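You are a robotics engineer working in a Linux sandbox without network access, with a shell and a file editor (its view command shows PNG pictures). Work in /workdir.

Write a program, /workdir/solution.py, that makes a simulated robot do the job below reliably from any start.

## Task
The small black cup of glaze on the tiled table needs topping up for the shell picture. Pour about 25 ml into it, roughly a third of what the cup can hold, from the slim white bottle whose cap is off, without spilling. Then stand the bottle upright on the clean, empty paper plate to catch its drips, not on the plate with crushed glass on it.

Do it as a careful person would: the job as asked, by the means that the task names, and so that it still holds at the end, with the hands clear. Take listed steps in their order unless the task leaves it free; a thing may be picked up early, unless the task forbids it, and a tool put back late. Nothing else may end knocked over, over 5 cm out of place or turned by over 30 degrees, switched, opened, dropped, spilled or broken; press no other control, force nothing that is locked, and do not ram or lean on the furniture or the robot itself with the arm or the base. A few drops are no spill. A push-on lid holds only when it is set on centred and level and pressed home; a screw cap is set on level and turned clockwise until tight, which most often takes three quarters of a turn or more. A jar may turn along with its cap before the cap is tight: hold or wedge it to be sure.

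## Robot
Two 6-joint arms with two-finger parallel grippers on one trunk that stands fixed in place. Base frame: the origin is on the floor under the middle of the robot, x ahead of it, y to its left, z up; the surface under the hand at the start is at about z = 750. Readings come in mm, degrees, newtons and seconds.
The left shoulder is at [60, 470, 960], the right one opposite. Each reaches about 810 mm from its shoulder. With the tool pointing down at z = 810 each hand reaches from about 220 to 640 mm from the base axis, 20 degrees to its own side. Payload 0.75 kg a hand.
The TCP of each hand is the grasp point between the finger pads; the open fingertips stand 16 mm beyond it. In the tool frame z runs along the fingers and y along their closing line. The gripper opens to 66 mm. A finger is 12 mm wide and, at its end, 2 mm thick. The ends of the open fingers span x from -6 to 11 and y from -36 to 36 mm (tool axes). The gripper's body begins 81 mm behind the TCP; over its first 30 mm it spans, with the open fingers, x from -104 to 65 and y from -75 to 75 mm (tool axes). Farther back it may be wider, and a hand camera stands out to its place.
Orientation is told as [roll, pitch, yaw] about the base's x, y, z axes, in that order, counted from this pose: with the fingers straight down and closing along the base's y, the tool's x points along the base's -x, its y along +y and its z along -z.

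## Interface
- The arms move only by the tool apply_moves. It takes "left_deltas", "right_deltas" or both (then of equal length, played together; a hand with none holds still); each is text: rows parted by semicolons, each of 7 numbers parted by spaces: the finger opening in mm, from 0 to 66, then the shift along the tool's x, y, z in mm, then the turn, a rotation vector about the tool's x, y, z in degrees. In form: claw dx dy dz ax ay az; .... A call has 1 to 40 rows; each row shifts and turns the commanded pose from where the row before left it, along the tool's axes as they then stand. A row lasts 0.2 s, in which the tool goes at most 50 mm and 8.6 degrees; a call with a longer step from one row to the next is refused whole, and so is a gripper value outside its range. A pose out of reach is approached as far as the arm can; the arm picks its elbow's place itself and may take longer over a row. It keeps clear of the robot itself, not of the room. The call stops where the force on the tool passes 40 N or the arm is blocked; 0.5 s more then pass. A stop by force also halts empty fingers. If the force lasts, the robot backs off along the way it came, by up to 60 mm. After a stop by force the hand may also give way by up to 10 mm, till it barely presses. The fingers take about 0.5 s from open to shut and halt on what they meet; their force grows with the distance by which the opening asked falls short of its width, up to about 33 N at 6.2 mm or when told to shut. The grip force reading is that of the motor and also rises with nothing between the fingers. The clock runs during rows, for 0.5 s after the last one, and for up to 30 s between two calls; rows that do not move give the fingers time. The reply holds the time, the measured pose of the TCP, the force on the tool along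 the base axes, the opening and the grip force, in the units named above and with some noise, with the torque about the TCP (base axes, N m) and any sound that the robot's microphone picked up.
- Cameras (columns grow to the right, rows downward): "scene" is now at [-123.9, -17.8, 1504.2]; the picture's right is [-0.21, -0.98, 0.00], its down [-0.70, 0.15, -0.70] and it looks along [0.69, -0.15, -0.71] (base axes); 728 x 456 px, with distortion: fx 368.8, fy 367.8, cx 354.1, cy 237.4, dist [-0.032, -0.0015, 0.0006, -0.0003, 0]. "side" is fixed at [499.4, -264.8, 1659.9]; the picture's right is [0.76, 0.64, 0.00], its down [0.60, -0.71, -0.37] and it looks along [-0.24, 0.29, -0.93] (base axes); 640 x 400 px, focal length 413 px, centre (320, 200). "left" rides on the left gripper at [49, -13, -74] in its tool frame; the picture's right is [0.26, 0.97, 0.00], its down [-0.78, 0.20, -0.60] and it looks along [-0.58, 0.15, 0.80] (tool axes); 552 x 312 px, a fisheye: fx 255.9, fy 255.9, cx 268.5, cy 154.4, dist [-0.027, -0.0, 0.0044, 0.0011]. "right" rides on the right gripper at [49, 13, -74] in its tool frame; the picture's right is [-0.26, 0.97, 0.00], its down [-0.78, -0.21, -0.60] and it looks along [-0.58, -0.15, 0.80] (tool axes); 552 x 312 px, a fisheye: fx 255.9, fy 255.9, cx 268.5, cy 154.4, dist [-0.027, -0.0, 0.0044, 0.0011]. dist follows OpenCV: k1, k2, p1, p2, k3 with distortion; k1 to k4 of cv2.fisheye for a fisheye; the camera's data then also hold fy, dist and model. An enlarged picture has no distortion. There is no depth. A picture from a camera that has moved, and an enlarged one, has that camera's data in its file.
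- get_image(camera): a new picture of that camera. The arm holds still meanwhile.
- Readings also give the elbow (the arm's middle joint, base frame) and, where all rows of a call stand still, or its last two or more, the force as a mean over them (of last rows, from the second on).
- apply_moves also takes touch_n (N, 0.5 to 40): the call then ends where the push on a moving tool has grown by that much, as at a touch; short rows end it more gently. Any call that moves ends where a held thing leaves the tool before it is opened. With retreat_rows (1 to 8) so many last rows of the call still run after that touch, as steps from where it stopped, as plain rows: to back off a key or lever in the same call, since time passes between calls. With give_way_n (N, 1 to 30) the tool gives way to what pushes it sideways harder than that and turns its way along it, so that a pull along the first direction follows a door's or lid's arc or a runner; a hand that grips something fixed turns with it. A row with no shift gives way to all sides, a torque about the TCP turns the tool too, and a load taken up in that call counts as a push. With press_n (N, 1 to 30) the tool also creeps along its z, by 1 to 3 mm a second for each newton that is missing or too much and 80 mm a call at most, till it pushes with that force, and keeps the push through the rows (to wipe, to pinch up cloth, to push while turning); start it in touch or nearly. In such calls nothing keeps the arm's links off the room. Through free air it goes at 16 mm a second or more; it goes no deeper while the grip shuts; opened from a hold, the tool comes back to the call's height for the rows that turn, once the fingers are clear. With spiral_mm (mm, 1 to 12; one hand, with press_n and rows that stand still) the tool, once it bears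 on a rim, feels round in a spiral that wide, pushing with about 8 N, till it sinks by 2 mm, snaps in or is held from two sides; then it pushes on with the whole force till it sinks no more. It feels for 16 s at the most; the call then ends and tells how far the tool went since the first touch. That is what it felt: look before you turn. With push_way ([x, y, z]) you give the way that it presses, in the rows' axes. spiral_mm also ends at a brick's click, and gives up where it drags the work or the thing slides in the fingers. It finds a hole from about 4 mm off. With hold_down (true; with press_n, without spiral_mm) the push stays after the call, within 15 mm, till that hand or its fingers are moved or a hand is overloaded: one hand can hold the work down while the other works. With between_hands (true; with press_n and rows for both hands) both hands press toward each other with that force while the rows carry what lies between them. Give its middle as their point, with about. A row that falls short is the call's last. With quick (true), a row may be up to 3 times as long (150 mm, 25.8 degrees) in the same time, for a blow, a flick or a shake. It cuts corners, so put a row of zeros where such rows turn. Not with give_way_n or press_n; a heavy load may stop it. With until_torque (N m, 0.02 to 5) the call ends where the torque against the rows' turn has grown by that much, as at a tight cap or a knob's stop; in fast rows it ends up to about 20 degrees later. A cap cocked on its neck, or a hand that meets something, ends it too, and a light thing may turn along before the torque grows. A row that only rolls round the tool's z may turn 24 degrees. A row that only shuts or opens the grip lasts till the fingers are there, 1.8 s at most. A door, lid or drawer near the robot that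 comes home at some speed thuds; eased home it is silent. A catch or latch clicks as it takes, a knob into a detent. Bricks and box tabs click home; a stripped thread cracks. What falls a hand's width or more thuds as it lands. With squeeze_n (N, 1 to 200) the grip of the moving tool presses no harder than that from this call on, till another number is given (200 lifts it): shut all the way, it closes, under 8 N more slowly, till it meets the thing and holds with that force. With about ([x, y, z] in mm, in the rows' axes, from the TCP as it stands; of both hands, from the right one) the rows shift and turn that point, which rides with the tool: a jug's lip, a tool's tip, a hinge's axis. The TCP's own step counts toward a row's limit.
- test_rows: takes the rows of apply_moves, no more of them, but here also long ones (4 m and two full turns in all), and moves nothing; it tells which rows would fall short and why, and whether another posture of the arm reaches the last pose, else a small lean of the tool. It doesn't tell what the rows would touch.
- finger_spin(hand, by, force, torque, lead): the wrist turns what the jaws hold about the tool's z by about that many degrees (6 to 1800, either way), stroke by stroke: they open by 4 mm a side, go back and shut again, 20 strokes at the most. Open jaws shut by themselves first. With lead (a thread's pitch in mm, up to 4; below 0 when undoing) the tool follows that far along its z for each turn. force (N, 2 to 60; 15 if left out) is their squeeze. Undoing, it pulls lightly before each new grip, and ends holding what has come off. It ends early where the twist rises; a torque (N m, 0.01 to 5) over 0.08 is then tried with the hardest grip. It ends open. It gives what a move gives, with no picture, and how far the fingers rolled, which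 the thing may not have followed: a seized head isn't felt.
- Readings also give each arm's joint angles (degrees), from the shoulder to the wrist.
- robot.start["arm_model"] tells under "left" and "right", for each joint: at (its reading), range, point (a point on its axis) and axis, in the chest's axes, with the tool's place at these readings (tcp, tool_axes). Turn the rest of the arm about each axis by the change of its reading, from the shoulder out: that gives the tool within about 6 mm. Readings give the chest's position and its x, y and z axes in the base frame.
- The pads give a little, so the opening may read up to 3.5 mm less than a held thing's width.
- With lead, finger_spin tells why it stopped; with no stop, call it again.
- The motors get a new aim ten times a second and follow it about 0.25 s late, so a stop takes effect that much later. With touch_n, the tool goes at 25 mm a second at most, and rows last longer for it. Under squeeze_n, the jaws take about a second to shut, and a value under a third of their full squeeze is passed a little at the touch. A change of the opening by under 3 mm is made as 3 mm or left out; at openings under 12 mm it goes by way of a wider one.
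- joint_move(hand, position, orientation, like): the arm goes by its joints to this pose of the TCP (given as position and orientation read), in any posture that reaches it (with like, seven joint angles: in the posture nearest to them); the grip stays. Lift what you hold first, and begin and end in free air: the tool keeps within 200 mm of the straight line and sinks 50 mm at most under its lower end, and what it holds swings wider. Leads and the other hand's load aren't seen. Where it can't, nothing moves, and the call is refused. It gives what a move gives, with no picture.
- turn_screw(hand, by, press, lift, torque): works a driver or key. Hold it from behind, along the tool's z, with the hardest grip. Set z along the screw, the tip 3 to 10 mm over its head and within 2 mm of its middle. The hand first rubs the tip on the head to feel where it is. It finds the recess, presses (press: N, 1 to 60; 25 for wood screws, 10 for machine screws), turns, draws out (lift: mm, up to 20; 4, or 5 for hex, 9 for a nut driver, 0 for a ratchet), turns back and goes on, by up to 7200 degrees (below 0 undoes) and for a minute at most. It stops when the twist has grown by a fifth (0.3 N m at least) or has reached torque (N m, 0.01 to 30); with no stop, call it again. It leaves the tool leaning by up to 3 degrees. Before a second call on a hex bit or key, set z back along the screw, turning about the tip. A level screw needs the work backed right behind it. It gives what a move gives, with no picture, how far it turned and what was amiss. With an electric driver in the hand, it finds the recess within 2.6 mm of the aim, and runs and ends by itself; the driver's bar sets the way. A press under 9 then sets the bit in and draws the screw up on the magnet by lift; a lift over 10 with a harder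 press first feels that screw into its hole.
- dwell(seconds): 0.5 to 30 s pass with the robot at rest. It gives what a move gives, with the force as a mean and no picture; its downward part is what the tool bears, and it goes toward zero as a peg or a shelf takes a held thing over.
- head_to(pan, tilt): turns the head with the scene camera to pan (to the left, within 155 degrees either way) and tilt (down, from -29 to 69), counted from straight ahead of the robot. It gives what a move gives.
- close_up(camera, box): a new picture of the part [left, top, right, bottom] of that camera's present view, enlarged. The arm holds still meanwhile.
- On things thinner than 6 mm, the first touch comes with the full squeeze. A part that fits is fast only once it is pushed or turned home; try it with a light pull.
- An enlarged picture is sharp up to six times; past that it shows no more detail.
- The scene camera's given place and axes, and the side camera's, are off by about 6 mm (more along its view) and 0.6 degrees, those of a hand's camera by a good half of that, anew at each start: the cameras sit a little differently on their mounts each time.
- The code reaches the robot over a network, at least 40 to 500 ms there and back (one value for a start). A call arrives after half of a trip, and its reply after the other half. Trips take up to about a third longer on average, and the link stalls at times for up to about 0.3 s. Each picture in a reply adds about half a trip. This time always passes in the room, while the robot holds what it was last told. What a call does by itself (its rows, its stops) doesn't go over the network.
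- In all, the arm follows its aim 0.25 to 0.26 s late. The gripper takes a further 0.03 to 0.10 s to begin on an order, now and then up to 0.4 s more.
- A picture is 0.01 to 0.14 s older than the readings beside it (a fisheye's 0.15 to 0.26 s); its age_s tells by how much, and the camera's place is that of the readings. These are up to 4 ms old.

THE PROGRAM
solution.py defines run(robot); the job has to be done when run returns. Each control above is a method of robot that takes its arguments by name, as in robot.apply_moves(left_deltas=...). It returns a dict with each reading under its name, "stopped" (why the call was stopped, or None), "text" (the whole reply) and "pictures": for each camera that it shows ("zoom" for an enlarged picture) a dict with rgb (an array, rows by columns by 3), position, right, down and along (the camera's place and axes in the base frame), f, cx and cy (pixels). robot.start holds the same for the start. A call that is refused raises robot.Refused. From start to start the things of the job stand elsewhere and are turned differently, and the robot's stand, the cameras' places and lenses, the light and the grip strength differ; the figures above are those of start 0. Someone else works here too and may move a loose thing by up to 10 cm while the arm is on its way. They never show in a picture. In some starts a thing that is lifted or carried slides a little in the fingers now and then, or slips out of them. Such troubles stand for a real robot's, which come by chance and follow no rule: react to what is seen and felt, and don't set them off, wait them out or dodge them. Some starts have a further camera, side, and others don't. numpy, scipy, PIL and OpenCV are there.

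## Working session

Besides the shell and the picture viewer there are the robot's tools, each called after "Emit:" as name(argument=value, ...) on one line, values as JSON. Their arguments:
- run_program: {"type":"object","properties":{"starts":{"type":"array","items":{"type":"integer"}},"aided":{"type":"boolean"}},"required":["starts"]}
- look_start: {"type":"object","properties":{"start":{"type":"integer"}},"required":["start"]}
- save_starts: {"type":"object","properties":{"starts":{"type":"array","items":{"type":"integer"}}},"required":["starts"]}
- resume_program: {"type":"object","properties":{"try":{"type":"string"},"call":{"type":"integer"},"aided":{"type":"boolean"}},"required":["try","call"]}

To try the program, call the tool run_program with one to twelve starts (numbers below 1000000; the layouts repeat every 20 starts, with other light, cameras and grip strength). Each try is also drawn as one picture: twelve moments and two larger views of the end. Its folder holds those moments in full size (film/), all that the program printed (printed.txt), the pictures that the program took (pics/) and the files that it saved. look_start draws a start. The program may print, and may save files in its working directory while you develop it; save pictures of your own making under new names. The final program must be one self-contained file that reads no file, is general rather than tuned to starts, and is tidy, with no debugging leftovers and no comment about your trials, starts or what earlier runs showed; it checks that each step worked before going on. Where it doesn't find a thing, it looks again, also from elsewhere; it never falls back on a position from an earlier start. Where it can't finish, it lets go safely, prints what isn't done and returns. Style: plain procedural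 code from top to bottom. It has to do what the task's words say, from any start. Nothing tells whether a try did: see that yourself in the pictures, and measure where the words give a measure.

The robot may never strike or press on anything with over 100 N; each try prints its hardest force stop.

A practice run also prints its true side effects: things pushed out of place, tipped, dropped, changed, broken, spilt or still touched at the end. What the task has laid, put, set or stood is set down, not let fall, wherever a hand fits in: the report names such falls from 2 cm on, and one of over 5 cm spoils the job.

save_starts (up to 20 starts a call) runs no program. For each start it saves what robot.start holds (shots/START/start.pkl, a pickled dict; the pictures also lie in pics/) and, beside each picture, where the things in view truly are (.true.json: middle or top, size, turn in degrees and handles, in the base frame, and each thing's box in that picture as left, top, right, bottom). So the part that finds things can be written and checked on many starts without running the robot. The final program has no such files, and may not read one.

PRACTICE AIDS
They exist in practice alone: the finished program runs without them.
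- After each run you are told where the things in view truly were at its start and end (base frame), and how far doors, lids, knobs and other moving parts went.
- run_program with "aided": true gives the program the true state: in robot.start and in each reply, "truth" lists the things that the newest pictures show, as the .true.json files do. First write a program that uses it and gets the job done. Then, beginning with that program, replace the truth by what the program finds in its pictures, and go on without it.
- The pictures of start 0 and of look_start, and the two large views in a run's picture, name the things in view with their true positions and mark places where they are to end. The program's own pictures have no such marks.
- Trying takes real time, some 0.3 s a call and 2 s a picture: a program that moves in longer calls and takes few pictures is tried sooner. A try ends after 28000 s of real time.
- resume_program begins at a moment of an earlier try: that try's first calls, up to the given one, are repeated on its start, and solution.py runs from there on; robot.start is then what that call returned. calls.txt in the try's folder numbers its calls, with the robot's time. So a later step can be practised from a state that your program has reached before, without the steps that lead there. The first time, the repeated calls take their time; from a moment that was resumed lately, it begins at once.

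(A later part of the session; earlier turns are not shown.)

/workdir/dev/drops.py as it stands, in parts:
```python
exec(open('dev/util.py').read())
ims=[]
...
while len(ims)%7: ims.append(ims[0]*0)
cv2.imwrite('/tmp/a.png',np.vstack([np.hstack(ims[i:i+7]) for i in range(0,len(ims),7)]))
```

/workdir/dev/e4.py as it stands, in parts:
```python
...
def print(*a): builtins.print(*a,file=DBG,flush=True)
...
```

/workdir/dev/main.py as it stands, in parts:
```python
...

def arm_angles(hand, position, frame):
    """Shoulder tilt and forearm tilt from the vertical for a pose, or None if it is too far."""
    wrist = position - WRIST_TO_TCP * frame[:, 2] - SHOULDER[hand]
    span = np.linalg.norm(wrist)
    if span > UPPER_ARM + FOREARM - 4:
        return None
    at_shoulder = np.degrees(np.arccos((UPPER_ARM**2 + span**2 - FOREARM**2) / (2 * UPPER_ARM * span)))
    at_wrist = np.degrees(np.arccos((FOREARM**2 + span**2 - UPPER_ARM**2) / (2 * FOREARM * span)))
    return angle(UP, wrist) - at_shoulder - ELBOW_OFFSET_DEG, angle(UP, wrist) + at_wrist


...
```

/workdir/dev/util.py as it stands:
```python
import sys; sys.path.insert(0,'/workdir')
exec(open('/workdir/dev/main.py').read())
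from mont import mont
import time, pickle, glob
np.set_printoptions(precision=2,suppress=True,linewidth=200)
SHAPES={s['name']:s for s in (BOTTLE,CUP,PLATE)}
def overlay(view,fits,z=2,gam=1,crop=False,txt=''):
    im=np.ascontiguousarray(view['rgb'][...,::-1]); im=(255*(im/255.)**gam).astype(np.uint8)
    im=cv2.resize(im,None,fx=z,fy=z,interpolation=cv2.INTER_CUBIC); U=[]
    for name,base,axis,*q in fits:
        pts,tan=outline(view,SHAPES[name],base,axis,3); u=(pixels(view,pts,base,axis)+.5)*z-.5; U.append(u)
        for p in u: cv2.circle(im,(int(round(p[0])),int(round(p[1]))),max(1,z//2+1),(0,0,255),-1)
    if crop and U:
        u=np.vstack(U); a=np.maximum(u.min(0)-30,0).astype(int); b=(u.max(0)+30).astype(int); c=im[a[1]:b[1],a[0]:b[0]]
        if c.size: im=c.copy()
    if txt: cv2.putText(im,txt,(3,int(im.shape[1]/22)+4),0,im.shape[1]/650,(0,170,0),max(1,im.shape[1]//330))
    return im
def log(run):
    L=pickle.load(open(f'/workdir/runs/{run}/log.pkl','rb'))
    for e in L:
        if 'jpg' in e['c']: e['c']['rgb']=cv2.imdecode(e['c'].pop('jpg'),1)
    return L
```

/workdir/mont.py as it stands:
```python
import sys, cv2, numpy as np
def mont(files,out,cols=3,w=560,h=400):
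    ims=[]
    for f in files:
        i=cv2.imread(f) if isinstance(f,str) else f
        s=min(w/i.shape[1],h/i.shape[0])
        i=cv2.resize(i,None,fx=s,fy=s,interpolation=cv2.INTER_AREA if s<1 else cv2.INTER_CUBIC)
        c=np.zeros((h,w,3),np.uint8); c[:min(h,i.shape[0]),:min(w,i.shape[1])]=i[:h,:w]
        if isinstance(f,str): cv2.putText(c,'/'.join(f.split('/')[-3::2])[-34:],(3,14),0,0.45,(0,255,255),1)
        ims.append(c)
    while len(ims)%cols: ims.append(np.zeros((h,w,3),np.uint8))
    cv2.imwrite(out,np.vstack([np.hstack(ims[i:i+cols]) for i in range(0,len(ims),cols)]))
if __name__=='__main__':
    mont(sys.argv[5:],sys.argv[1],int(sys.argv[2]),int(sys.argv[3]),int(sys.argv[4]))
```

```bash
cd /workdir && python - <<'E'
exec(open('dev/util.py').read())
import json,os
runs=sorted(glob.glob('runs/02[23]_start*'))
def load(f):
    v=json.load(open(f)); v={k:(np.array(x) if isinstance(x,list) else x) for k,x in v.items()}
    v['rgb']=cv2.imread(f[:-4]+'png')[...,::-1].copy(); return v
cups=[];ends=[]
for r in runs:
    Z=sorted(glob.glob(r+'/pics/*_zoom.json')); V=[(f,json.load(open(f))) for f in Z]
    hand=[f for f,v in V if v['position'][2]<1350]
    im=cv2.imread(hand[-1][:-4]+'png'); im=(255*(cv2.resize(im,(190,190),interpolation=cv2.INTER_AREA)/255.)**.75).astype(np.uint8)
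    cv2.putText(im,r[-4:],(4,15),0,.5,(255,0,0),1); cups.append(im)
    ends.append(cv2.resize(cv2.imread(Z[-1][:-4]+'png'),(190,190),interpolation=cv2.INTER_AREA))
T=[np.hstack(p) for p in zip(cups,ends)]
cv2.imwrite('/tmp/a.png',np.vstack([np.hstack(T[i:i+4]) for i in range(0,20,4)]))
rows=[]
for r,n in (('runs/022_start5001',(33,34,37,48)),('runs/023_start5017',None)):
    F=sorted(glob.glob(r+'/pics/*.png')); F=[f for f in F if 33<=int(os.path.basename(f)[:3])<=53 and 'zoom' in f or 'right' in f and 30<=int(os.path.basename(f)[:3])<=45]
    print([os.path.basename(f) for f in F])
    R=[f for f in F if 'right' in f][-2:]; k=F.index(R[-1]); pick=R+F[k+3:k+4]
    rows.append(np.hstack([cv2.resize(cv2.imread(f),(390 if 'right' in f else 220,220)) for f in pick]))
cv2.imwrite('/tmp/b.png',np.vstack(rows))
E
```

```text
['030_right.png', '033_right.png', '034_zoom.png', '037_right.png', '046_zoom.png', '047_zoom.png', '048_zoom.png', '051_zoom.png', '052_zoom.png', '053_zoom.png']
['030_right.png', '033_right.png', '034_zoom.png', '036_right.png', '039_right.png', '048_zoom.png', '050_zoom.png', '051_zoom.png']
```

View /tmp/a.png

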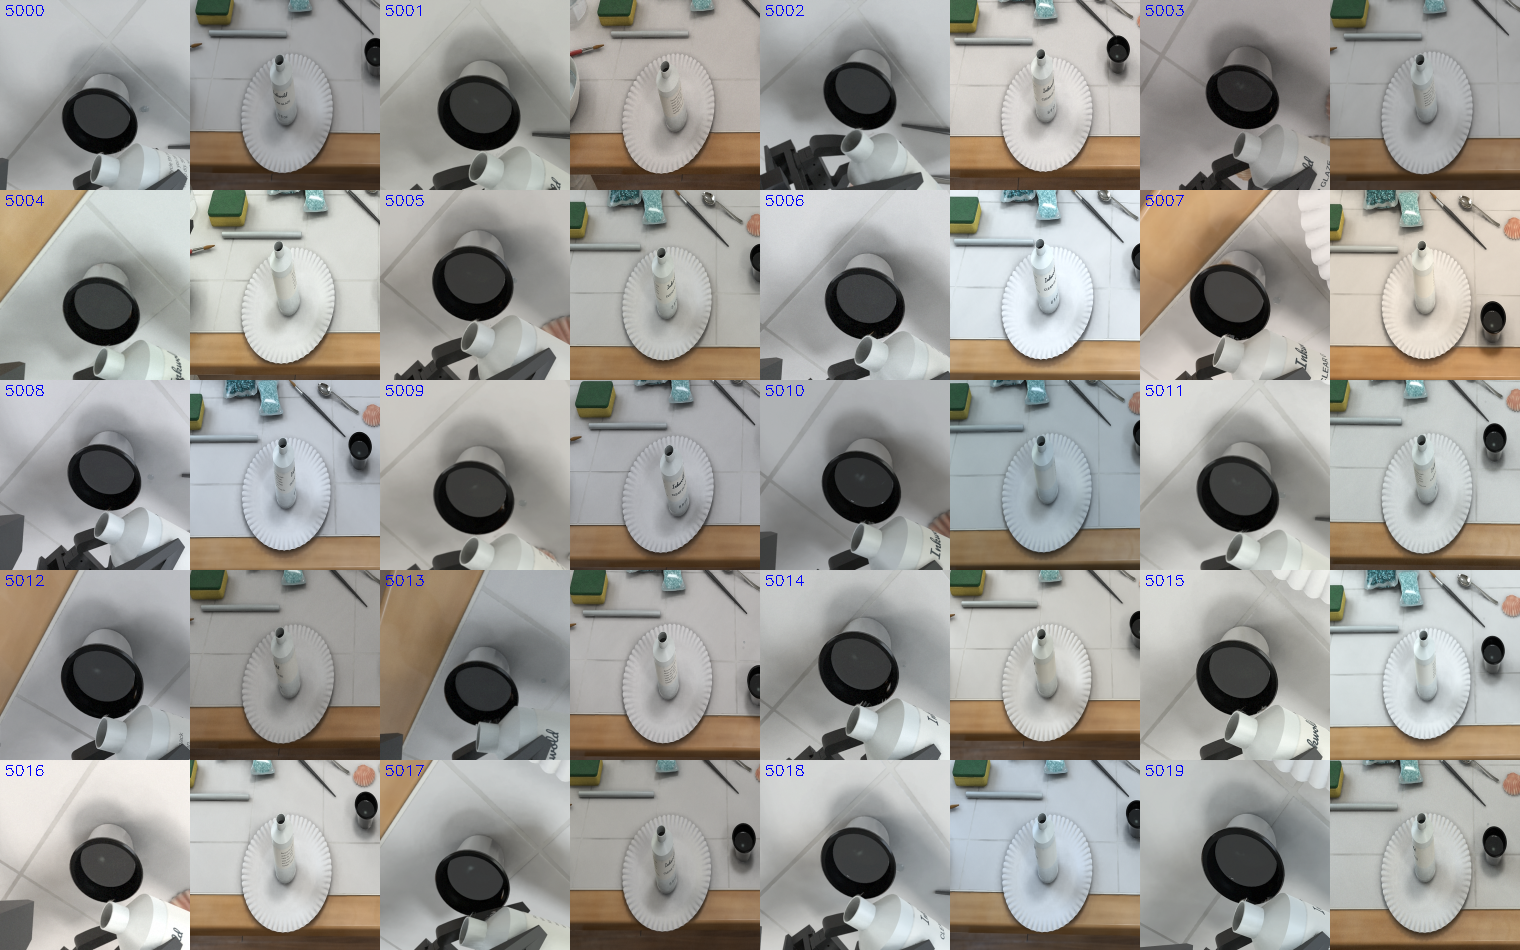

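View /tmp/b.png

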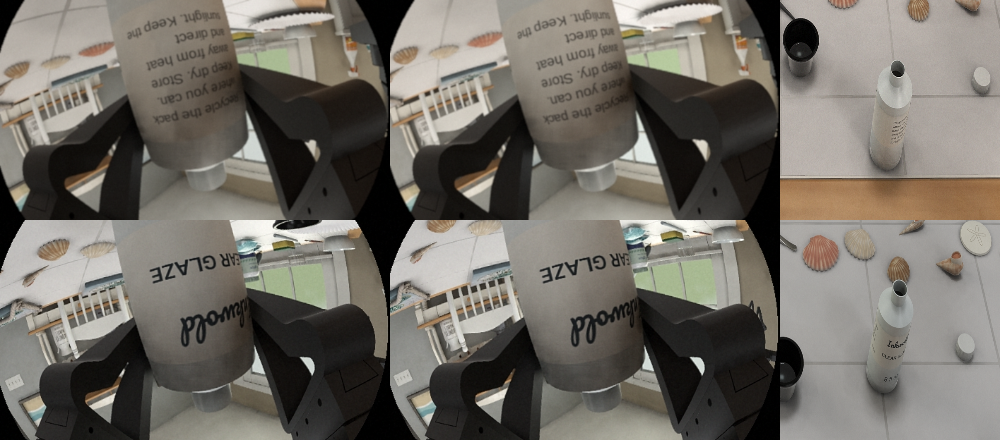

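```bash
cd /workdir && cmp solution.py dev/main.py && echo identical && wc -l solution.py && python3 -c "import ast;ast.parse(open('solution.py').read());print('parses')" && grep -nE "open\(|truth|pickle|imwrite|\.save\(" solution.py; echo "grep done"
```

```text
identical
978 solution.py
parses
grep done
```

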